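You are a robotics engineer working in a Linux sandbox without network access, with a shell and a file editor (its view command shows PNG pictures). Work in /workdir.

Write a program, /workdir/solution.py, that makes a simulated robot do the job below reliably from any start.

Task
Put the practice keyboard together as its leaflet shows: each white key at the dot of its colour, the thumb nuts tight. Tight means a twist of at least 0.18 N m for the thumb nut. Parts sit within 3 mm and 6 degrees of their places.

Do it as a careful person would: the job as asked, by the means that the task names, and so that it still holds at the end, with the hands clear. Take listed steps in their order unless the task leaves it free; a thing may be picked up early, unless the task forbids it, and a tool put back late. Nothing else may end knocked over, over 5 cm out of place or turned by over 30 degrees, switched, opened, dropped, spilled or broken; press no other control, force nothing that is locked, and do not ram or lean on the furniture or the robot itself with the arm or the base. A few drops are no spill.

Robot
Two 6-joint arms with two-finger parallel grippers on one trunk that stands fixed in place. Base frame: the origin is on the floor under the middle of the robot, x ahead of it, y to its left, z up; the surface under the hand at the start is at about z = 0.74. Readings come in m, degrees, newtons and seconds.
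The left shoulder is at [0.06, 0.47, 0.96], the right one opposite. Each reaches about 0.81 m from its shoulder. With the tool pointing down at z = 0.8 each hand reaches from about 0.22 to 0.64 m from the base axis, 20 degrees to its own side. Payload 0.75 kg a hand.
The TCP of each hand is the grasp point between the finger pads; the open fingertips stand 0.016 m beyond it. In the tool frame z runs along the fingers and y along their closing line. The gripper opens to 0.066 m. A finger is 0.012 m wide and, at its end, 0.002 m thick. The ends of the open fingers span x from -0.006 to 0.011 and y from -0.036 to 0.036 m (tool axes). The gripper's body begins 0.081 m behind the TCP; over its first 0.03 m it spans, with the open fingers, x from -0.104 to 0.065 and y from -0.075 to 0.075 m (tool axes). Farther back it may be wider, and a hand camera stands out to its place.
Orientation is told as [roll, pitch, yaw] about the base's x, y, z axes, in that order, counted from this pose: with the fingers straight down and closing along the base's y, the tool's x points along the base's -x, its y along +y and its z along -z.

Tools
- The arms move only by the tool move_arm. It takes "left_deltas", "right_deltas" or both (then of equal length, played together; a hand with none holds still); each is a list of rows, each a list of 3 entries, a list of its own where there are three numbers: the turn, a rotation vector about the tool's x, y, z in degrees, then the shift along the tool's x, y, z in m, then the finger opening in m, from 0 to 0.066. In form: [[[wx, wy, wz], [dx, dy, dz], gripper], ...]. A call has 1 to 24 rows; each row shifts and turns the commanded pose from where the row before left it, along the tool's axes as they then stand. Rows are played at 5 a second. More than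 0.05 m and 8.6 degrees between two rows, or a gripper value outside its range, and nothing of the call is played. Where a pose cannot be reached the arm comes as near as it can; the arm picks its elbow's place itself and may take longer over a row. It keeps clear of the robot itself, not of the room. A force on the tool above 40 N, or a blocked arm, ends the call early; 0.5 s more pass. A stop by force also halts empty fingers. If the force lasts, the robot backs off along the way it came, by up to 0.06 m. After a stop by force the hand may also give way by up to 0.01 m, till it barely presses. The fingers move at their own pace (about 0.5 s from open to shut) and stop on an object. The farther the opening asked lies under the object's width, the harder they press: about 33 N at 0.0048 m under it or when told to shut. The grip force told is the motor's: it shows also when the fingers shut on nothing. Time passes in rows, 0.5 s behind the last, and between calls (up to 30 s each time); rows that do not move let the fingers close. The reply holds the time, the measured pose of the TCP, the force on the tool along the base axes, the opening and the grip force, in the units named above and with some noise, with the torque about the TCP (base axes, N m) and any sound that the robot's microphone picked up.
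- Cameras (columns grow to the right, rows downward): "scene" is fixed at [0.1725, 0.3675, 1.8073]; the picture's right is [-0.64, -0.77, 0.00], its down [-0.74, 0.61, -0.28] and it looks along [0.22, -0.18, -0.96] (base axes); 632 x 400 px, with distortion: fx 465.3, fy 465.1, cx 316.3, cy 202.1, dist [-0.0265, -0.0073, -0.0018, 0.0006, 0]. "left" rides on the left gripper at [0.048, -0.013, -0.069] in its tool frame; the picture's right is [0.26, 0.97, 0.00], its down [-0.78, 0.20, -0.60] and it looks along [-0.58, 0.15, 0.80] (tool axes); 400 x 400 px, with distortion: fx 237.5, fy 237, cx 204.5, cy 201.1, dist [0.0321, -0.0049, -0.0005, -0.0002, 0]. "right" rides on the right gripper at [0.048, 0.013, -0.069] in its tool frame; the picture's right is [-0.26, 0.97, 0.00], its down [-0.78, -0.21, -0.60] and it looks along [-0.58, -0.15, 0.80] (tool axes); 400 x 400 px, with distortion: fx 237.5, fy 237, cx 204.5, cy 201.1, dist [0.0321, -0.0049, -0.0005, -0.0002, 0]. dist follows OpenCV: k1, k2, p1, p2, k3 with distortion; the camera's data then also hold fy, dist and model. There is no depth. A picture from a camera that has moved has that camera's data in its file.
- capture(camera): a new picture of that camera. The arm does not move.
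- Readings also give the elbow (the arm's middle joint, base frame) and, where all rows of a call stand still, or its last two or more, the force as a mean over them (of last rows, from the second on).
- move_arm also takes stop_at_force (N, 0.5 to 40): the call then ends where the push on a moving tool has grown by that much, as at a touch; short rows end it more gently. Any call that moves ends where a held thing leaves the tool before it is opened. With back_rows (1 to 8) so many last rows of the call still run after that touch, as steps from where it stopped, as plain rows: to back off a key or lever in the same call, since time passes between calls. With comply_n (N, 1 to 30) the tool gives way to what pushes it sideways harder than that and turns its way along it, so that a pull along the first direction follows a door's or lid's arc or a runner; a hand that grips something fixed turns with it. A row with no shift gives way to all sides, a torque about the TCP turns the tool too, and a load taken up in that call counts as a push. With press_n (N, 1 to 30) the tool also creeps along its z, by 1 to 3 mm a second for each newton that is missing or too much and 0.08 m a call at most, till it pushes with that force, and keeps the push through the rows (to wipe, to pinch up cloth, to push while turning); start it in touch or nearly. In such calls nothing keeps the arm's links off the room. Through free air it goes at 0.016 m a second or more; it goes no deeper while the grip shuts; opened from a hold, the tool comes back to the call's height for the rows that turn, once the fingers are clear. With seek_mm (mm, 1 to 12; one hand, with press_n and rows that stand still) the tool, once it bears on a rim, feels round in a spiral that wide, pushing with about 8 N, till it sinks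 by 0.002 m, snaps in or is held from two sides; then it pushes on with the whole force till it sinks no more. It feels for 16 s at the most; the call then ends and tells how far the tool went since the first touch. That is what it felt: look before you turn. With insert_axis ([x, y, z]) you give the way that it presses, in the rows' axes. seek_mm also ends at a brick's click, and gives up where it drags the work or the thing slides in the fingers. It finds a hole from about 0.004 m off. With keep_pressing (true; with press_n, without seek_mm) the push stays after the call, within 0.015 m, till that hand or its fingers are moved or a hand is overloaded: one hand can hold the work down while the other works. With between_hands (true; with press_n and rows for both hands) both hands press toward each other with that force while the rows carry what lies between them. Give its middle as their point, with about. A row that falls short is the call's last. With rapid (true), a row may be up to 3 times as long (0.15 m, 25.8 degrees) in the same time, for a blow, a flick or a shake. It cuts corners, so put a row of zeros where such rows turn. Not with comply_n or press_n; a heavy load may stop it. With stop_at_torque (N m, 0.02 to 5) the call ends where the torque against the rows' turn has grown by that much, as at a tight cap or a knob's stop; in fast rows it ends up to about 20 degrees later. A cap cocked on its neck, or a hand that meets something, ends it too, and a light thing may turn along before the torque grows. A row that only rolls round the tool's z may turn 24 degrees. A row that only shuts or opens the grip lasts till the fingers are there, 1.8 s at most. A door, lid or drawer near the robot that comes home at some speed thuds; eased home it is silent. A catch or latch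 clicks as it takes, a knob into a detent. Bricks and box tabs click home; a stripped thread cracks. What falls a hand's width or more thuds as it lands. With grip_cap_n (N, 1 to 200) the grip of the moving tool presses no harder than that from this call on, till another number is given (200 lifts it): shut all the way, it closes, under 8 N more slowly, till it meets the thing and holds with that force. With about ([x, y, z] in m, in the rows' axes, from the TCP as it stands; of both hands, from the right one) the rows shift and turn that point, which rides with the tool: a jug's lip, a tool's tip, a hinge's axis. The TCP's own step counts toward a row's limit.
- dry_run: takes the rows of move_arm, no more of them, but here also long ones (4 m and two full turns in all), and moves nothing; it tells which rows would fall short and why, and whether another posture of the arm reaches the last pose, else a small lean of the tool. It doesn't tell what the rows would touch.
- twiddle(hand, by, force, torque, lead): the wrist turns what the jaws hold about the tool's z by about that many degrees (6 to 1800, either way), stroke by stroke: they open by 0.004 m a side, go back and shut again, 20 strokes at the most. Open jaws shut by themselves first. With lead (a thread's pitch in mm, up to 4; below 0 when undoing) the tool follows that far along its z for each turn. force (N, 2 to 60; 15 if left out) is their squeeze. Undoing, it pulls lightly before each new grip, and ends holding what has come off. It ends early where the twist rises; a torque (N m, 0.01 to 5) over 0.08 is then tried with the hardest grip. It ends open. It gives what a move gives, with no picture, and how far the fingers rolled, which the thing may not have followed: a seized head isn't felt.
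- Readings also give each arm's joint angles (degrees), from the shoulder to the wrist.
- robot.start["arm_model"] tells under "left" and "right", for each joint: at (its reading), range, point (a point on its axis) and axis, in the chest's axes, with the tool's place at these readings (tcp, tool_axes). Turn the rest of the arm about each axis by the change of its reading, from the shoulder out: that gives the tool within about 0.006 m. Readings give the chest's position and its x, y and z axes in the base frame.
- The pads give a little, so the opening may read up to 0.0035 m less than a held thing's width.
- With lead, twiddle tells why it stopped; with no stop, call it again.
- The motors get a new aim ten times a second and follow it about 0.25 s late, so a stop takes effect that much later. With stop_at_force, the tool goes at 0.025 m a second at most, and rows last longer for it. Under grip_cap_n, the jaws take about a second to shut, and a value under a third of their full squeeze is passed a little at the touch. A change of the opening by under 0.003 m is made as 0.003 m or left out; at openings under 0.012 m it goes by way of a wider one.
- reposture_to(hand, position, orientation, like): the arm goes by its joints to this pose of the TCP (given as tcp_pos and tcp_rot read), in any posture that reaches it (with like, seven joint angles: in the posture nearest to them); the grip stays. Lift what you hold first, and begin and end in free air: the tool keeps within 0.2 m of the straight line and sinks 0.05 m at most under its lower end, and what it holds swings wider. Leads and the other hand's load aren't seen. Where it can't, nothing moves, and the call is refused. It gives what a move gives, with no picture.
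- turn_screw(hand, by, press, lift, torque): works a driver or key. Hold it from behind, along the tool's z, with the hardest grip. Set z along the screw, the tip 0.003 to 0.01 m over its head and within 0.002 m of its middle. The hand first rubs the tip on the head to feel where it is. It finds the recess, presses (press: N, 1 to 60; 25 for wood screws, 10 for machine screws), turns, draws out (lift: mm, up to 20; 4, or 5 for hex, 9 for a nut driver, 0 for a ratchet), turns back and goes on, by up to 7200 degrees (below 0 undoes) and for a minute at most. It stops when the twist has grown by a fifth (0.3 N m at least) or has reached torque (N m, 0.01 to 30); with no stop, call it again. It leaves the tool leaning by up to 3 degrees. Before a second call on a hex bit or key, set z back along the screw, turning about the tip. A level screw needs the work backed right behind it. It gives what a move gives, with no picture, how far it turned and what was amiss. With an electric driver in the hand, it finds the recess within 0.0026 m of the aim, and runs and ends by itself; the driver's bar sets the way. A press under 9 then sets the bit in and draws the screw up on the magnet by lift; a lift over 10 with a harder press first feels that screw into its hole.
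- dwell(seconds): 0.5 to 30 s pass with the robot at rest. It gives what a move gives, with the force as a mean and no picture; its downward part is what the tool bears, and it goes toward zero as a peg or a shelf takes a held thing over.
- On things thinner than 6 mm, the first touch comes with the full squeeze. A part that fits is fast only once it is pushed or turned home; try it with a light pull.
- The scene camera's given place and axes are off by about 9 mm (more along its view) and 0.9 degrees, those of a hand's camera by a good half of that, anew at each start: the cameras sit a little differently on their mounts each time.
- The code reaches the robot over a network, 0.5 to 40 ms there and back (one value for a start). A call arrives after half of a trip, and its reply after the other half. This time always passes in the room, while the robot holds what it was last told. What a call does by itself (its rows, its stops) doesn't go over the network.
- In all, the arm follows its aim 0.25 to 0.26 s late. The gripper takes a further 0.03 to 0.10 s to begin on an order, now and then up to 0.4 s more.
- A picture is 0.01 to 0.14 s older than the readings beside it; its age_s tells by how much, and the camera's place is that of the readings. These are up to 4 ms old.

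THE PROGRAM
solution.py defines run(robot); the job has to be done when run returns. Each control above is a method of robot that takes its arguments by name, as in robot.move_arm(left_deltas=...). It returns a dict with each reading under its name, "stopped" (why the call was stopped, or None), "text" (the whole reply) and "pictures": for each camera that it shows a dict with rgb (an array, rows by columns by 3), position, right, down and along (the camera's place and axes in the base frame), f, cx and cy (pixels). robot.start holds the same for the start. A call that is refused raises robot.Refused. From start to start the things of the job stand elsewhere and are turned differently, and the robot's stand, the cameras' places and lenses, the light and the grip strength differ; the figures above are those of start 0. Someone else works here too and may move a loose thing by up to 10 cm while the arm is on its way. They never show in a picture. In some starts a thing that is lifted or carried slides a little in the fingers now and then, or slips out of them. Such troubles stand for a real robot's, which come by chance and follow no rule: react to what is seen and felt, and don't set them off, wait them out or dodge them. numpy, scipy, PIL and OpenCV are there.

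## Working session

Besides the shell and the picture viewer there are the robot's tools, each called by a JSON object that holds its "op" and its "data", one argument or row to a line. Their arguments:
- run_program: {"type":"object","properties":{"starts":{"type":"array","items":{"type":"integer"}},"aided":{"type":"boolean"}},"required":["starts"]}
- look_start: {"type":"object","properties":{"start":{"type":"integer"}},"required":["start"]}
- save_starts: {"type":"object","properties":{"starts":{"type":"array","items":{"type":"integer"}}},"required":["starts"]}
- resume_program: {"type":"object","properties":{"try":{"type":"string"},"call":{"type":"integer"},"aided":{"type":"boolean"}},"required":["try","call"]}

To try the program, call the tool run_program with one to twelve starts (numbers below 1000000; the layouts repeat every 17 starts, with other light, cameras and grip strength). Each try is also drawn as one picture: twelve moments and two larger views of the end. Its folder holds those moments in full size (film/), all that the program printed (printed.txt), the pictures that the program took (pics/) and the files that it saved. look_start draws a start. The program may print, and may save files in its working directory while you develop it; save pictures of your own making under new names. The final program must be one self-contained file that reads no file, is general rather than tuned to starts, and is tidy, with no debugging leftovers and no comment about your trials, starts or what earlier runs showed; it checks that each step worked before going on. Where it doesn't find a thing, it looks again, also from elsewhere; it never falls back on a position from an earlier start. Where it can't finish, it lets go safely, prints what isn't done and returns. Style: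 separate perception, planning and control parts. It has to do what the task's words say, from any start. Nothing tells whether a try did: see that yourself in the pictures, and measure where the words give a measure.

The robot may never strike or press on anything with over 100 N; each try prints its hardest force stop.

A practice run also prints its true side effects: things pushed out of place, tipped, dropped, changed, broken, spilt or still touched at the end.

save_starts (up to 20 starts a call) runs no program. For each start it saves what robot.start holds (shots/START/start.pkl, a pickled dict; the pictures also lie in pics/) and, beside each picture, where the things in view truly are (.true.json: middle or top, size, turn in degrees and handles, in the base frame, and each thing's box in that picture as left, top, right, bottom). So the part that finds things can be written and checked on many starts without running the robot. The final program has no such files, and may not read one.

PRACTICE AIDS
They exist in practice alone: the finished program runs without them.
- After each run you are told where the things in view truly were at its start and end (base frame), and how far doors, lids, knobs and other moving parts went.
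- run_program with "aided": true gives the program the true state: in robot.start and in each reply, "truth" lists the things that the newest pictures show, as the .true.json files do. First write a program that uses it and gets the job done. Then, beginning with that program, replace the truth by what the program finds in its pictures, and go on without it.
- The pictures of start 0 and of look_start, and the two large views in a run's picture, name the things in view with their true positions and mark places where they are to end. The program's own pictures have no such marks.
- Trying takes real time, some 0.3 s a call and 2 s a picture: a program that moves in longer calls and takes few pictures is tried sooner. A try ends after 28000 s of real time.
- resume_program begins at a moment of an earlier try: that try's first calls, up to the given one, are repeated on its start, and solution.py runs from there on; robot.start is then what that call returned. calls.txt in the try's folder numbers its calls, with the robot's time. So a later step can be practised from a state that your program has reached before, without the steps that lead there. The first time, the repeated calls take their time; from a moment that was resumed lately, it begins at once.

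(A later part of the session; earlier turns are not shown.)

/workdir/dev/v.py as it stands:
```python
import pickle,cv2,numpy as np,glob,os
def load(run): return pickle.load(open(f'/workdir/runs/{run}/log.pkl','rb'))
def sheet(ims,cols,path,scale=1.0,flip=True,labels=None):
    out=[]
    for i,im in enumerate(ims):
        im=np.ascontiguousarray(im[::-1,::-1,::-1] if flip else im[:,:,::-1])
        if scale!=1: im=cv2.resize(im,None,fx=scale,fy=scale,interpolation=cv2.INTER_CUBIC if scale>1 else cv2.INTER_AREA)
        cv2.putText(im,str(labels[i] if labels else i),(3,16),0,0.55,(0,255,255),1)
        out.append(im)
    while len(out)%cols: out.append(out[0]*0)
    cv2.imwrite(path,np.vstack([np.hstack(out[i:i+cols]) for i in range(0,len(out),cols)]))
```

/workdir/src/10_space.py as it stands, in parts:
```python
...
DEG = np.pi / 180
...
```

```bash
cd /workdir && cat > dev/a3.py <<'E'
from geo import *
L=pickle.load(open(sorted(glob.glob('runs/*/log.pkl'))[-1],'rb'))
for k,(tag,T,M,qt,q,qc,lead,F,t) in enumerate(L[:33]+L[59:73]):
    print(tag.ljust(4),np.round(M[:3,3]-T[:3,3],1),'e',(q-qt)/DEG,'c',np.round((qc-qt)/DEG,1))
E
python3 dev/a3.py
```

```text
far  [ 0.2 -0.6  0.2] e [-0.03  0.18 -0.35 -0.02  0.3   0.09] c [ 0.1  0.7 -0.5  0.3 -0.4  0.3]
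down [ 0.4 -1.5 -0.4] e [-0.02  0.17 -0.2  -0.19 -0.14 -0.22] c [-0.   0.6  0.5  0.3 -0.5 -0.4]
fix  [-2.3  1.8 -2.9] e [-0.03  0.16  0.25 -0.02  0.41  0.23] c [ 0.1 -1.6  0.6  0.4  0.4  0.3]
fix  [-0.1  0.1  0.1] e [ 0.   -0.03  0.02 -0.    0.    0.  ] c [ 0.2 -1.7 -0.3  0.3 -0.5 -0.3]
fix  [ 0.4 -1.   0.7] e [-0.02  0.02 -0.16 -0.07 -0.06 -0.07] c [-0.1  0.4 -0.2  0.1 -0.2 -0.1]
fix  [-0.6  0.9  0.7] e [-0.01 -0.01 -0.15  0.08  0.53 -0.12] c [ 0.1 -1.2  0.5  0.4  0.2  0.1]
fix  [-0.4 -0.2  0.3] e [-0.02  0.01 -0.09 -0.07  0.16 -0.08] c [ 0.  -0.2  0.6 -0.3 -0.5  0.2]
fix  [-0.4 -0.7 -0.1] e [-0.04 -0.02  0.05 -0.11 -0.14  0.3 ] c [ 0.1 -0.9  0.6  0.4 -0.6  0.2]
step [-0.8  0.6 -0.5] e [-0.01 -0.23  0.5   0.02 -0.41 -0.05] c [ 0.2  0.5  0.6  0.4 -0.5 -0.3]
step [-0.6  0.2  0.4] e [-0.06 -0.17  0.21  0.09 -0.11 -0.11] c [ 0.   0.6 -0.3  0.2 -0.3 -0.2]
step [-1.  -0.4 -0.2] e [-0.   -0.06  0.12 -0.3  -0.05  0.04] c [ 0.2  0.7  0.4 -0.3 -0.2  0.1]
step [-0.9  0.3 -2. ] e [-0.02  0.29 -0.13 -0.08  0.34 -0.  ] c [-0.   0.8  0.3  0.4 -0.2 -0.3]
ins  [ 0.5 -0.4  0.2] e [ 0.01  0.19 -0.38 -0.02  0.33  0.04] c [-0.   0.6  0.4  0.5 -0.4 -0.3]
up   [ 0.2 -2.2 -0.4] e [-0.01  0.35 -0.54 -0.47  0.21  0.04] c [-0.  -1.7 -0.4 -0.   0.   0.1]
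up2  [-0.6 -0.5  1.5] e [ 0.03 -0.17 -0.03 -0.3   0.07  0.06] c [-0.  -1.8 -0.2  0.2 -0.1  0.1]
down [ 0.8 -0.5 -0.1] e [-0.02  0.14 -0.21  0.09  0.01 -0.15] c [ 0.2  0.5  0.6  0.5 -0.5 -0.3]
fix  [-0.4 -0.1 -0.7] e [ 0.01  0.01  0.11 -0.14 -0.11 -0.04] c [ 0.1 -1.8  0.7 -0.1 -0.4  0. ]
fix  [0.4 0.1 0.2] e [ 0.05 -0.08  0.1  -0.03 -0.19  0.26] c [-0.1 -1.  -0.2  0.4 -0.1  0. ]
fix  [ 0.8 -0.6  1.1] e [-0.   -0.12  0.02  0.05 -0.28  0.18] c [-0.2  0.4 -0.3  0.4 -0.  -0.2]
fix  [-0.6 -1.3  0.1] e [-0.15  0.2  -0.38 -0.07  0.41 -0.09] c [-0.   0.5 -0.1 -0.   0.1 -0.3]
fix  [ 0.8 -0.1  0.4] e [ 0.04  0.1  -0.25 -0.    0.16 -0.04] c [ 0.2 -1.8  0.6  0.4 -0.5 -0.1]
fix  [-0.7 -1.6 -0.2] e [-0.17 -0.01  0.08 -0.05 -0.25 -0.15] c [-0.2 -1.8  0.7  0.2 -0.6 -0.1]
step [-0.1  0.8  0. ] e [ 0.06 -0.29  0.51  0.01 -0.51  0.03] c [ 0.1  0.4  0.7  0.4 -0.5  0. ]
step [-0.2  1.3 -0.2] e [ 0.1  -0.1   0.19 -0.02  0.02  0.19] c [-0.2  0.5 -0.3  0.4 -0.1 -0.3]
step [-0.8  0.2 -0.7] e [-0.08 -0.04  0.21  0.1  -0.09 -0.15] c [-0.2  0.6  0.5  0.4 -0.3 -0.4]
step [-1.2  0.1 -0.2] e [-0.05  0.01 -0.02 -0.15  0.3  -0.07] c [ 0.1  0.6  0.4 -0.  -0.3 -0. ]
ins  [ 0.5 -0.5  0.3] e [ 0.02  0.14 -0.32 -0.1   0.24  0.09] c [ 0.   0.6  0.4  0.4 -0.4 -0.3]
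up   [ 0.6 -1.1 -0.2] e [-0.03  0.12 -0.14 -0.05 -0.16 -0.2 ] c [-0.  -1.8 -0.4  0.2 -0.1  0. ]
up2  [ 0.1 -0.2  1.5] e [ 0.   -0.24  0.12 -0.04 -0.2  -0.26] c [ 0.  -1.9 -0.3  0.1 -0.   0.1]
down [ 0.  -0.3 -0. ] e [ 0.03 -0.04  0.07 -0.15 -0.16 -0.  ] c [-0.2  0.5  0.6  0.4 -0.5 -0.3]
fix  [ 0.4 -0.6  0. ] e [ 0.02  0.16 -0.28 -0.11  0.17  0.18] c [-0.2  0.6 -0.4  0.5  0.1 -0. ]
fix  [-0.1  0.3  0.1] e [ 0.   -0.19  0.33  0.08 -0.36  0.05] c [-0.1 -1.7  0.5  0.5 -0.4 -0.3]
fix  [-0.3  0.4  0.4] e [ 0.02 -0.21  0.28 -0.   -0.22 -0.48] c [-0.   0.5 -0.2  0.1 -0.  -0.3]
fix  [-0.2 -0.3 -0.9] e [-0.01  0.12 -0.07 -0.09  0.01  0.02] c [-0.2  0.3  0.1  0.3 -0.5 -0.2]
fix  [ 0.1 -0.4  0.1] e [-0.04  0.16 -0.31  0.04  0.24 -0.  ] c [-0.  -2.2  0.7  0.3 -0.3 -0.1]
fix  [ 0.2 -0.5  0.1] e [-0.03  0.17 -0.33  0.01  0.21  0.11] c [ 0.1 -2.2  0.9 -0.1 -0.5  0. ]
fix  [ 0.2 -0.4  0.2] e [-0.02  0.14 -0.3   0.01  0.21  0.12] c [ 0.1 -2.3  1.  -0.  -0.6 -0.2]
fix  [-0.3  0.1  0. ] e [-0.03 -0.01  0.03  0.04  0.05  0.04] c [ 0.  -2.4  1.2  0.  -0.7 -0.2]
fix  [ 1.1 -1.3  0. ] e [ 0.05 -0.08  0.23  0.   -0.79 -0.09] c [ 0.1 -0.4  0.2 -0.1 -0.7 -0.2]
step [-1.1  2.1 -3.1] e [ 0.05 -0.04  0.61 -0.04 -0.12  0.07] c [-0.2  0.3  1.2  0.3 -0.1 -0.2]
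step [-0.4  0.1 -1.5] e [-0.07  0.14  0.03  0.14  0.02  0.1 ] c [-0.2  0.3  0.2  0.3 -0.5 -0.2]
step [-1.   0.7 -3.1] e [-0.02 -0.01  0.61  0.03 -0.47 -0.31] c [ 0.1  0.2  1.  -0.1 -0.5 -0.3]
step [-0.2  0.8 -0.1] e [ 0.04 -0.07  0.13 -0.05  0.06  0.32] c [ 0.   0.2  0.1  0.3 -0.1  0.2]
ins  [-0.1  1.5  0.4] e [ 0.04 -0.19  0.28  0.11  0.07  0.24] c [-0.1  0.3  0.8  0.3 -0.3 -0.1]
up   [-0.2  0.4  2.5] e [-0.02 -0.29  0.06  0.06  0.17  0.02] c [-0.1 -2.4  0.1 -0.1 -0.1  0.1]
up2  [-1.2 -1.   1.1] e [-0.03 -0.18  0.06 -0.39 -0.08  0.04] c [-0.1 -2.2  0.  -0.2 -0.2  0. ]
down [-0.8 -0.   1.2] e [-0.05 -0.1  -0.07 -0.1   0.26 -0.04] c [ 0.1  0.4  0.6  0.2 -0.3 -0.3]
```

```bash
cd /workdir; ls; ls src dev runs; wc -l src/*.py dev/*.py
```

```text
dev
pics
runs
shots
solution.py
src
start0
dev:
G.json
G_freeI.json
a3.py
ba0.py
ba1.py
ba2.py
cams0.pkl
cams1.pkl
cams2.pkl
cams2_freeI.pkl
f1.py
geo.py
k1.py
k2.py
kin.pkl
kin0.py
mounts.pkl
t1.py
t2.py
v.py
x1.py
x2.py
x3.py
xlib.py

runs:
002_start2
003_start5
004_start22
004_start39
004_start5
005_start5

src:
00_head.py
10_space.py
15_looks.py
20_shapes.py
30_kinematics.py
40_fit.py
70_arm.py
    9 src/00_head.py
   74 src/10_space.py
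   27 src/15_looks.py
   91 src/20_shapes.py
   71 src/30_kinematics.py
  198 src/40_fit.py
   68 src/70_arm.py
    4 dev/a3.py
   33 dev/ba0.py
   35 dev/ba1.py
   50 dev/ba2.py
   19 dev/f1.py
   46 dev/geo.py
   10 dev/k1.py
   28 dev/k2.py
   27 dev/kin0.py
    7 dev/t1.py
    7 dev/t2.py
   11 dev/v.py
   29 dev/x1.py
   51 dev/x2.py
   20 dev/x3.py
   31 dev/xlib.py
  946 total
```

```bash
cd /workdir; cat src/00_head.py src/10_space.py src/15_looks.py src/20_shapes.py src/30_kinematics.py
```

```text
"""Puts the practice keyboard together: white keys, sharps, cheek blocks, key stop rail and thumb nuts."""

import itertools
import math

import cv2
import numpy as np
from scipy.spatial.transform import Rotation

# ======================================================================
# Rigid motions (4 x 4 matrices; millimetres and radians)
# ======================================================================

DEG = np.pi / 180
UP = np.array([0.0, 0.0, 1.0])


def pose(rotation=None, position=(0, 0, 0)):
    matrix = np.eye(4)
    if rotation is not None:
        matrix[:3, :3] = rotation
    matrix[:3, 3] = position
    return matrix


def shift(x=0.0, y=0.0, z=0.0):
    return pose(position=(x, y, z))


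def turn_x(angle):
    c, s = math.cos(angle), math.sin(angle)
    return np.array([[1, 0, 0, 0], [0, c, -s, 0], [0, s, c, 0], [0, 0, 0, 1.0]])


def turn_y(angle):
    c, s = math.cos(angle), math.sin(angle)
    return np.array([[c, 0, s, 0], [0, 1, 0, 0], [-s, 0, c, 0], [0, 0, 0, 1.0]])


def turn_z(angle):
    c, s = math.cos(angle), math.sin(angle)
    return np.array([[c, -s, 0, 0], [s, c, 0, 0], [0, 0, 1, 0], [0, 0, 0, 1.0]])


def inverse(frame):
    return pose(frame[:3, :3].T, -frame[:3, :3].T @ frame[:3, 3])


def rigid(frame):
    """The same frame with its rounding errors taken out."""
    rotation = frame[:3, :3]
    return pose(1.5 * rotation - 0.5 * rotation @ rotation.T @ rotation, frame[:3, 3])


def apply(frame, points):
    return np.asarray(points) @ frame[:3, :3].T + frame[:3, 3]


def from_twist(twist):
    """The motion given by three shifts and a rotation vector."""
    return pose(cv2.Rodrigues(np.asarray(twist[3:], float))[0], twist[:3])


def to_twist(frame):
    return np.r_[frame[:3, 3], Rotation.from_matrix(frame[:3, :3]).as_rotvec()]


def blend(start, end, share):
    return start @ from_twist(share * to_twist(inverse(start) @ end))


def heading(frame):
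    return math.atan2(frame[1, 0], frame[0, 0])


def wrap(angle):
    return (angle + np.pi) % (2 * np.pi) - np.pi


def unit(vectors):
    return vectors / (np.linalg.norm(vectors, axis=-1, keepdims=True) + 1e-12)


# ======================================================================
# Colours of the materials
# ======================================================================

LOOKS = {
    "anything": (4.51, -0.06, 0.00, 0.80, 0.40, 0.45),
    "walnut": (4.24, 0.34, -0.18, 0.50, 0.12, 0.14),
    "maple": (4.90, 0.18, -0.46, 0.50, 0.12, 0.14),
    "white": (5.28, -0.01, -0.03, 0.50, 0.12, 0.14),
    "black": (3.81, -0.05, 0.06, 0.50, 0.12, 0.14),
    "steel": (4.62, 0.03, 0.00, 0.60, 0.12, 0.12),
    "hole": (3.53, 0.29, -0.45, 0.60, 0.25, 0.30),
    "felt": (4.39, -0.54, -0.64, 0.50, 0.12, 0.14),
    "crimson": (4.24, 1.02, 0.10, 0.50, 0.12, 0.14),
    "red": (4.29, 0.96, 0.00, 0.50, 0.12, 0.14),
    "brass": (4.61, 0.15, -0.88, 0.50, 0.15, 0.30),
    "lead": (4.87, -0.02, 0.02, 0.50, 0.12, 0.14),
    "do": (4.57, 1.04, 0.00, 0.50, 0.12, 0.14),
    "re": (4.81, 0.52, -0.75, 0.50, 0.12, 0.14),
    "mi": (4.91, 0.14, -1.20, 0.50, 0.12, 0.14),
    "fa": (4.47, -0.67, -0.60, 0.50, 0.12, 0.14),
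    "sol": (4.62, -0.96, 0.04, 0.50, 0.12, 0.14),
    "la": (4.55, -0.42, 0.65, 0.50, 0.12, 0.14),
    "si": (4.62, 0.46, 0.74, 0.50, 0.12, 0.14),
}


# ======================================================================
# The kit: what each part looks like and where it belongs
# ======================================================================

BOX, ROD, BALL = range(3)
MATERIAL = {name: index for index, name in enumerate(LOOKS)}


def box(material, x, y, z):
    return BOX, MATERIAL[material], (x[0], y[0], z[0]), (x[1], y[1], z[1])


def rod(material, x, y, radius, z):
    return ROD, MATERIAL[material], (x - radius, y - radius, z[0]), (x + radius, y + radius, z[1])


def pin(material, x, y, radius, z):
    """An upright rod with a round top."""
    ball = (BALL,) + rod(material, x, y, radius, (z[1] - 2 * radius, z[1]))[1:]
    return [rod(material, x, y, radius, (z[0], z[1] - radius)), ball]


def around(middle, width):
    return middle - width / 2, middle + width / 2


class Shape:
    """A union of boxes, upright rods and balls, with points along its outlines."""

    def __init__(self, solids):
        self.kind, self.material, self.low, self.high = (np.array(column) for column in zip(*solids))
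        self.bounds = np.array([self.low.min(0), self.high.max(0)], float)
        rows = np.array([(index, *row) for index in range(len(solids)) for row in self._outline(index)])
        self.edge_solid, self.edge_rank = rows[:, 0].astype(int), rows[:, 1].astype(int)
        self.edge_point, self.edge_step, self.edge_radius = rows[:, 2:5], rows[:, 5:8], rows[:, 8]

    def _outline(self, index, spacing=1.2):
        """Yields (rank on its edge, point, step to the next, radius of a rounded limb)."""
        low, high, kind = self.low[index], self.high[index], self.kind[index]
        size, middle = high - low, (low + high) / 2

        def line(start, axis, radius=0.0):
            count = int(size[axis] / spacing)
            step = np.eye(3)[axis] * size[axis] / max(count, 1)
            for k in range(count if count > 1 else 0):
                yield (k - count // 2, *(start + (k + 0.5) * step), *step, radius)

        if kind == BOX:
            for axis, a, b in itertools.product(range(3), (0, 1), (0, 1)):
                yield from line(low + np.roll((0, a, b), axis) * size, axis)
        elif kind == ROD:
            radius = size[0] / 2
            count = 8 * int(np.ceil(2 * np.pi * radius / spacing / 8))
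            for z, k in itertools.product((low[2], high[2]), range(count)):
                c, s = radius * math.cos(2 * np.pi * k / count), radius * math.sin(2 * np.pi * k / count)
                yield k, middle[0] + c, middle[1] + s, z, -2 * np.pi * s / count, 2 * np.pi * c / count, 0, 0
            for side in (-1, 1):
                yield from line(np.r_[middle[:2], low[2]], 2, side * radius)
        else:
            for step, side in itertools.product(((4, 0, 0), (0, 4, 0), (3, 3, 0), (3, -3, 0)), (-1, 1)):
                yield (0, *middle, *step, side * size[0] / 2)

    def cast(self, origin, rays):
        """For rays from one origin: distance to the first hit (inf for none), its solid and its face."""
        distance = np.full(len(rays), np.inf)
        solid, face = np.zeros(len(rays), int), np.zeros(len(rays), int)
        rays = np.where(np.abs(rays) < 1e-7, 1e-7, rays)
        ends = (self.bounds - origin)[:, None] / rays
        near = np.flatnonzero(ends.min(0).max(1) <= ends.max(0).min(1))
        if not len(near):
            return distance, solid, face
        d = rays[near].T[:, :, None]
        a, b = (self.low - origin).T[:, None] / d, (self.high - origin).T[:, None] / d
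        enter, leave = np.minimum(a, b), np.maximum(a, b)
        curved = np.flatnonzero(self.kind != BOX)
        if len(curved):
            axes = np.ones((len(curved), 3))
            axes[:, 2] = self.kind[curved] == BALL
            centre = ((self.low[curved] + self.high[curved]) / 2 - origin) * axes
            radius = (self.high[curved, 0] - self.low[curved, 0]) / 2
            square, mixed = rays[near] ** 2 @ axes.T, rays[near] @ centre.T
            spare = mixed ** 2 - square * ((centre ** 2).sum(1) - radius ** 2)
            root = np.where(spare > 0, np.sqrt(np.abs(spare)), -1.0)
            enter[:2, :, curved], leave[:2, :, curved] = (mixed - root) / square, (mixed + root) / square
        first = enter.max(0)
        first[(first > leave.min(0)) | (first < 0)] = np.inf
        best, rows = first.argmin(1), np.arange(len(near))
        distance[near], solid[near], face[near] = first[rows, best], best, enter[:, rows, best].argmax(0)
        return distance, solid, face


# ======================================================================
# The arms' geometry
# ======================================================================

UPPER_ARM, FOREARM, HAND = (59.55, 0.0, 300.0), 300.0, 199.7
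FINGERS_DOWN = np.diag([-1.0, 1.0, -1.0, 1.0])
FINGER_TIP = 16.0
WIDE_OPEN = 66.0


class Kinematics:
    """One arm's geometry, with the errors of its joint readings and of its camera's mount."""

    # Spread of the joints' offsets (degrees), of their sag (degrees per metre of lever) and of the mount (mm, degrees).
    ERROR_SPREAD = np.array([2.0] * 6 + [0.5] * 3 + [4, 4, 9, 0.6, 0.6, 0.6])

    def __init__(self, model, chest):
        def real(name):
            return np.delete(np.array(model[name], float), 2, 0)

        self.shoulder = 1000 * (real("point")[1] + chest)
        self.signs = np.ones(6)
        self.signs[[0, 3, 5]] = np.sign(real("axis")[0, 2])
        self.limits = real("range") * DEG
        self.errors = np.zeros(len(self.ERROR_SPREAD))
        self.told_mount = np.eye(4)

    def forward(self, joints):
        upper = shift(*self.shoulder) @ turn_z(joints[0]) @ turn_y(joints[1]) @ shift(*UPPER_ARM)
        wrist = upper @ turn_y(joints[2] - np.pi / 2) @ shift(FOREARM) @ turn_x(joints[3]) @ turn_y(joints[4])
        return wrist @ turn_x(joints[5]) @ shift(HAND) @ turn_y(np.pi / 2)

    def backward(self, tool):
        """The joint angles of a tool pose, elbow up; None beyond the stretched arm."""
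        wrist = tool[:3, 3] - HAND * tool[:3, 2] - self.shoulder
        span, upper = math.hypot(*wrist), math.hypot(*UPPER_ARM)
        if not 50 < span < upper + FOREARM:
            return None
        waist, rise = math.atan2(wrist[1], wrist[0]), math.asin(wrist[2] / span)
        at_shoulder = math.acos((upper ** 2 + span ** 2 - FOREARM ** 2) / (2 * upper * span))
        slope = math.acos((FOREARM ** 2 + span ** 2 - upper ** 2) / (2 * FOREARM * span)) - rise
        shoulder = math.atan2(UPPER_ARM[2], UPPER_ARM[0]) - rise - at_shoulder
        rest = (turn_z(waist) @ turn_y(slope)).T @ tool @ turn_y(-np.pi / 2)
        return np.array([waist, shoulder, slope - shoulder + np.pi / 2, math.atan2(rest[1, 0], -rest[2, 0]),
                         math.acos(min(1.0, rest[0, 0])), math.atan2(rest[0, 1], rest[0, 2])])

    def _misreading(self, joints):
        slope = joints[1] + joints[2] - np.pi / 2
        hand = 0.1 * math.cos(slope + joints[4])
        forearm = 0.45 * math.cos(slope) + hand
        sag = self.errors[6:9] * (0.8 * math.sin(joints[1] + 0.2) + forearm - 1, forearm - 0.3, hand)
        return (self.errors[:6] + (0, sag[0], sag[1], 0, sag[2], 0)) * DEG

    def tool(self, joints):
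        """Where the tool truly is at these joint readings."""
        return self.forward(joints + self._misreading(joints))

    def joints(self, tool, margin=0.0):
        """The joint readings that truly give this tool pose, or None. The margin is in degrees."""
        joints = self.backward(tool)
        if joints is None:
            return None
        joints = joints - self._misreading(joints - self._misreading(joints))
        room = np.minimum(joints - self.limits[:, 0], self.limits[:, 1] - joints) / DEG
        return joints if (room > np.array([2, 1.2, 18, 2, 2, 1.5]) + margin * np.array([1, 1, 2, 1, 1, 1])).all() else None

    @property
    def mount(self):
        return self.told_mount @ from_twist(self.errors[9:] * (1, 1, 1, DEG, DEG, DEG))
```

```bash
cd /workdir; cat src/40_fit.py src/70_arm.py dev/x3.py
```

```text
# ======================================================================
# Perception: fitting known shapes to the edges in a picture
# ======================================================================

TINT_MEAN = np.array([look[:3] for look in LOOKS.values()])
TINT_SPREAD = np.array([look[3:] for look in LOOKS.values()])


def tint(rgb):
    """Log brightness, red over green and blue over green."""
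    logs = np.log(rgb + np.float32(8))
    red, green, blue = logs[..., 0], logs[..., 1], logs[..., 2]
    return np.stack([(red + green + blue) / 3, red - green, blue - green], -1)


class View:
    """One picture, the place of its camera and the pixels that the fingers leave free."""

    def __init__(self, picture, camera=None):
        self.rgb = np.asarray(picture["rgb"], np.float32)
        self.focal = np.array([picture["f"], picture.get("fy", picture["f"])], float)
        self.centre = np.array([picture["cx"], picture["cy"]], float)
        self.distortion = np.array(picture.get("dist", np.zeros(5)), float)
        self.pose = self.told_pose(picture) if camera is None else camera
        self.free = np.ones(self.rgb.shape[:2], np.uint8)

    @staticmethod
    def told_pose(picture):
        axes = np.column_stack([picture["right"], picture["down"], picture["along"]])
        return pose(Rotation.from_matrix(axes).as_matrix(), 1000 * np.asarray(picture["position"]))

    def project(self, points):
        local = apply(inverse(self.pose), points)
        flat = np.clip(local[..., :2] / np.maximum(local[..., 2:], 1e-3), -1.8, 1.8)
        x, y = flat[..., 0], flat[..., 1]
        k1, k2, p1, p2, _ = self.distortion
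        r2 = np.minimum(x * x + y * y, 2.0)
        gain = 1 + k1 * r2 + k2 * r2 * r2
        bent = [x * gain + 2 * p1 * x * y + p2 * (r2 + 2 * x * x), y * gain + p1 * (r2 + 2 * y * y) + 2 * p2 * x * y]
        return np.stack(bent, -1) * self.focal + self.centre

    def rays(self, pixels):
        flat = (np.asarray(pixels, float).reshape(-1, 1, 2) - self.centre) / self.focal
        flat = cv2.undistortPoints(flat, np.eye(3), self.distortion)[:, 0]
        return unit(np.c_[flat, np.ones(len(flat))]) @ self.pose[:3, :3].T

    def shows(self, pixels):
        height, width = self.free.shape
        u, v = np.rint(pixels[..., 0]).astype(int), np.rint(pixels[..., 1]).astype(int)
        inside = (u > 1) & (v > 1) & (u < width - 2) & (v < height - 2)
        return inside & (self.free[np.clip(v, 0, height - 1), np.clip(u, 0, width - 1)] > 0)

    def colours(self, pixels):
        """Colours at a two-dimensional array of pixel places."""
        return cv2.remap(self.rgb, pixels.astype(np.float32), None, cv2.INTER_LINEAR, borderMode=cv2.BORDER_REPLICATE)


def first_hits(view, bodies, pixels):
    """What should be seen at these pixels: distance, body (-1 for none), solid, face and material."""
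    rays = view.rays(pixels)
    distance = np.full(len(rays), np.inf)
    found = np.tile([-1, -1, -1, MATERIAL["anything"]], (len(rays), 1))
    for index, body in enumerate(bodies):
        reach, solid, face = body.shape.cast(apply(inverse(body.pose), view.pose[:3, 3]), rays @ body.pose[:3, :3])
        nearer = reach < distance
        distance[nearer] = reach[nearer]
        found[nearer] = np.c_[np.full(len(rays), index), solid, face, body.shape.material[solid]][nearer]
    return (distance, *found.T)


class Edges:
    """The outline points of some bodies that a view should show, and the colour steps found near each."""

    def __init__(self, view, bodies, others, reach, spacing=5.0):
        self.view, self.bodies = view, bodies
        columns = zip(*(self._outline(index, spacing) for index in range(len(bodies))))
        self.body, self.solid, self.local, self.pixel, self.normal = (np.concatenate(column) for column in columns)
        self.sides = np.zeros((len(self.body), 2), int)
        if len(self.body):
            self._keep_visible(bodies + others)
        if len(self.body):
            self._find_steps(reach)

    def _outline(self, index, spacing):
        body, view = self.bodies[index], self.view
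        shape, eye = body.shape, apply(inverse(body.pose), view.pose[:3, 3])
        local, limb = shape.edge_point.copy(), shape.edge_radius != 0
        local[limb] += shape.edge_radius[limb, None] * unit(np.cross(shape.edge_step[limb], local[limb] - eye))
        pixel = view.project(apply(body.pose, local))
        along = view.project(apply(body.pose, local + 0.1 * shape.edge_step)) - pixel
        stride = np.clip(np.rint(0.1 * spacing / (np.linalg.norm(along, axis=1) + 1e-6)), 1, 99).astype(int)
        keep = view.shows(pixel) & (shape.edge_rank % stride == 0)
        normal = unit(along[keep]) @ np.array([[0.0, 1.0], [-1.0, 0.0]])
        return np.full(keep.sum(), index), shape.edge_solid[keep], local[keep], pixel[keep], normal

    def points(self):
        frames = np.array([body.pose for body in self.bodies])[self.body]
        return np.einsum("nij,nj->ni", frames[:, :3, :3], self.local) + frames[:, :3, 3]

    def _keep_visible(self, bodies):
        depth = np.linalg.norm(self.points() - self.view.pose[:3, 3], axis=1)
        probes = np.concatenate([self.pixel - 0.8 * self.normal, self.pixel + 0.8 * self.normal])
        distance, body, solid, face, material = (a.reshape(2, -1) for a in first_hits(self.view, bodies, probes))
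        close = np.abs(distance - depth) < 0.6 + 0.012 * depth
        own = (body == self.body) & (solid == self.solid)
        hidden = (distance < depth) & ~close & ~own
        distinct = (material[0] != material[1]) | ((face[0] != face[1]) & (material[0] != MATERIAL["steel"]))
        keep = (own & close).any(0) & ~hidden.any(0) & distinct
        self.sides, self.faces = material.T, face.T
        for name in ("body", "solid", "local", "pixel", "normal", "sides", "faces"):
            setattr(self, name, getattr(self, name)[keep])

    def _find_steps(self, reach, count=4):
        """Keeps the likeliest colour steps across each outline point: their offsets and how well they fit."""
        offsets = np.arange(-reach - 2, reach + 2.1, 0.5)
        line = self.pixel[:, None] + offsets[:, None] * self.normal[:, None]
        along = self.normal[:, None, ::-1] * (1, -1)
        profile = sum(self.view.colours(line + k * along) for k in (-1.2, 0, 1.2)) / 3
        slope = np.linalg.norm(profile[:, 5:-1] + profile[:, 4:-2] - profile[:, 2:-4] - profile[:, 1:-5], axis=2)
        before, here, after = slope[:, :-2], slope[:, 1:-1], slope[:, 2:]
        peak = (here > before) & (here >= after) & self.view.shows(line[:, 4:-4])
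        place = offsets[4:-4] + 0.25 * (after - before) / np.maximum(2 * here - before - after, 1e-6)
        tints = tint(profile)
        first, second = tints[:, 1:-7], tints[:, 7:-1]
        mean, spread = TINT_MEAN[self.sides][:, :, None], TINT_SPREAD[self.sides][:, :, None]
        blur = 0.25 * np.abs(second - first)
        misfit = (((first - mean[:, 0]) / (spread[:, 0] + blur)) ** 2
                  + ((second - mean[:, 1]) / (spread[:, 1] + blur)) ** 2).sum(2)
        wanted = mean[:, 1] - mean[:, 0]
        leeway = 0.6 * np.hypot(spread[:, 0], spread[:, 1]) + 0.2 * np.abs(wanted)
        misfit += (((second - first - 0.8 * wanted) / leeway) ** 2).sum(2)
        merit = peak * here ** 2 / (here ** 2 + 14.0 ** 2) / (1 + (misfit / 9) ** 3)
        best = np.argsort(-merit, axis=1)[:, :count]
        self.offset, self.merit = np.take_along_axis(place, best, 1), np.take_along_axis(merit, best, 1)
        self.offset[self.merit == 0] = 0

    def gaps(self, width):
        """How far each point is from the steps near it, and the belief that one of them is its own."""
        moved = ((self.view.project(self.points()) - self.pixel) * self.normal).sum(1)
        gap = self.offset - moved[:, None]
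        weight = self.merit * np.exp(-0.5 * (gap / width) ** 2)
        total = weight.sum(1)
        return (weight * gap).sum(1) / (total + 1e-12), total / (total + 0.08)

    def gradients(self):
        """The change of each point's offset in pixels per millimetre that it moves."""
        local = apply(inverse(self.view.pose), self.points())
        flat = self.normal * self.view.focal / local[:, 2:]
        return np.c_[flat, -(flat * local[:, :2]).sum(1) / local[:, 2]] @ self.view.pose[:3, :3].T


class Freedom:
    """Lets things (bodies or the view) move together, by about `spread` (mm, degrees) along a frame's axes."""

    def __init__(self, members, frame, spread):
        self.members, self.frame = members, frame.copy()
        self.spread = np.array(spread, float) * (1, 1, 1, DEG, DEG, DEG)
        self.moved, self.doubt = np.zeros(6), np.diag(self.spread ** 2)

    def slopes(self, edges, points, gradients):
        sign = np.array([(body in self.members) - (edges.view in self.members) for body in edges.bodies])[edges.body]
        pull = gradients @ self.frame[:3, :3] * sign[:, None]
        return np.c_[pull, np.cross(apply(inverse(self.frame), points), pull)]

    def move(self, twist):
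        self.moved += twist
        motion = self.frame @ from_twist(twist) @ inverse(self.frame)
        for member in self.members:
            member.pose = rigid(motion @ member.pose)


def fit_edges(view, bodies, freedoms, others=(), reaches=(8, 3), spacing=5.0):
    """Moves things so that their outlines meet the picture's edges.

    Returns for each body the share of its visible outline that was found, and that outline's number of points.
    """
    stiffness = 1 / np.concatenate([freedom.spread for freedom in freedoms]) ** 2
    for reach in reaches:
        edges = Edges(view, list(bodies), list(others), reach, spacing)
        if len(edges.body) < 4:
            return {body: (0.0, 0) for body in bodies}
        for width in np.geomspace(reach / 2, max(0.6, reach / 8), 6):
            gap, belief = edges.gaps(width)
            points, gradients = edges.points(), edges.gradients()
            slopes = np.hstack([freedom.slopes(edges, points, gradients) for freedom in freedoms])
            weighted = slopes.T * (belief / width ** 2)
            doubt = np.linalg.inv(weighted @ slopes + np.diag(stiffness))
            steps = doubt @ (weighted @ gap - stiffness * np.concatenate([freedom.moved for freedom in freedoms]))
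            for k, freedom in enumerate(freedoms):
                freedom.move(steps[6 * k:6 * k + 6])
                freedom.doubt = doubt[6 * k:6 * k + 6, 6 * k:6 * k + 6]
    view.edges = edges
    belief = edges.gaps(0.7)[1]
    counts = np.bincount(edges.body, minlength=len(bodies))
    shares = np.bincount(edges.body, belief, len(bodies)) / np.maximum(counts, 1)
    return {body: (shares[k], counts[k]) for k, body in enumerate(bodies)}


# ======================================================================
# Control: moving a soft, sticky arm precisely
# ======================================================================

class Arm:
    """Moves one arm by its joints, leading each by as much as its friction holds it back."""

    def __init__(self, robot, side):
        self.robot, self.side = robot, side
        self.kinematics = Kinematics(robot.start["arm_model"][side], robot.start["chest position"])
        self.lead = np.array([[-0.25, -1.6, -0.5, -0.3, -0.4, -0.4], [0.15, 0.7, 0.5, 0.3, 0.4, 0.3]]) * DEG
        self.correction = np.eye(4)
        self.opening = WIDE_OPEN
        self._read(robot.start)
        self.command = self.joints.copy()
        camera = View.told_pose(robot.start["pictures"][side])
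        self.kinematics.told_mount = inverse(self.kinematics.forward(self.joints)) @ camera

    def _read(self, reply):
        self.reply = reply
        rotation = Rotation.from_euler("xyz", reply[self.side + "_tcp_rot"], degrees=True).as_matrix()
        told = pose(rotation, 1000 * np.array(reply[self.side + "_tcp_pos"])) @ FINGERS_DOWN
        coarse = np.delete(reply[self.side + "_joint angles"], 2) * self.kinematics.signs * DEG
        fine = self.kinematics.backward(told)
        self.joints = fine if fine is not None and np.abs(fine - coarse).max() < DEG else coarse
        self.width = 1000 * reply[self.side + "_grip_width"]

    @property
    def tool(self):
        return self.correction @ self.kinematics.tool(self.joints)

    def solve(self, tool):
        return self.kinematics.joints(inverse(self.correction) @ tool)

    def _rows(self, start, end):
        twist = to_twist(inverse(self.kinematics.forward(start)) @ self.kinematics.forward(end))
        if np.linalg.norm(twist[:3]) > 49 or np.linalg.norm(twist[3:]) > 8.5 * DEG:
            return self._rows(start, (start + end) / 2) + self._rows((start + end) / 2, end)
        return [[(twist[3:] / DEG).tolist(), (twist[:3] / 1000).tolist(), self.opening / 1000]]

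    def _send(self, commands, **options):
        rows = [row for pair in zip([self.command, *commands], commands) for row in self._rows(*pair)]
        self.command = commands[-1].copy()
        for first in range(0, len(rows), 24):
            self._read(self.robot.move_arm(**{self.side + "_deltas": rows[first:first + 24]}, **options))
            if self.reply["stopped"] or "out of reach" in self.reply["text"]:
                self.command = self.joints.copy()
                return False
        return True

    def follow(self, path):
        """Goes through joint readings, one a row. Returns whether the move ran to its end."""
        steps = np.diff([self.joints, *path], axis=0)
        share = np.clip(0.5 + steps / (0.06 * DEG), 0, 1)
        leads = self.lead[0] + share * (self.lead[1] - self.lead[0])
        commands = list(path + leads)
        if len(path) > 1:
            commands.insert(0, self.joints + leads[0])
        before = self.joints
        if not self._send(commands):
            return False
        way = (steps[-1] > 0).astype(int)
        driven = (np.abs(steps[-1]) > 0.03 * DEG)
        index = np.arange(6)
        self.lead[way, index] += 0.5 * driven * np.clip(path[-1] - self.joints, -0.4 * DEG, 0.4 * DEG)
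        return True


def run(robot):
    import pickle
    rng=np.random.default_rng(0); L=Arm(robot,'left'); log=[]
    def rec(tag,T):
        log.append((tag,T,L.tool,L.solve(T),L.joints.copy(),L.command.copy(),L.lead.copy(),L.reply['left_ft_force'],L.reply['clock']))
    def line(T,n,tag):
        A=L.tool; L.follow([L.solve(blend(A,T,1-(1-(k+1)/n)**1.6)) for k in range(n)]); rec(tag,T)
    for p,yaw,pitch in (((440,150,900),0,-10),((450,40,890),180,22),((400,300,880),0,0),((470,100,890),180,10)):
        T0=shift(*p)@turn_z(yaw*DEG)@turn_y(pitch*DEG)@FINGERS_DOWN
        q=L.solve(shift(z=40)@T0); L.follow(list(np.linspace(L.joints,q,24)[1:])); rec('far',shift(z=40)@T0)
        for rep in range(3):
            T=shift(*rng.normal(size=2)*6)@T0
            line(T,5,'down')
            for i in range(6): line(T,1,'fix')
            for i in range(4): T=shift(z=-3)@T; line(T,1,'step')
            T=shift(z=-10)@T; line(T,3,'ins')
            T=shift(z=12)@T; line(T,3,'up')
            T=shift(z=50)@T; line(T,4,'up2')
    pickle.dump(log,open('log.pkl','wb'))
    print(robot.dry_run(left_deltas=[[[0,0,0],[0,0,0.01],0.066]]))
```

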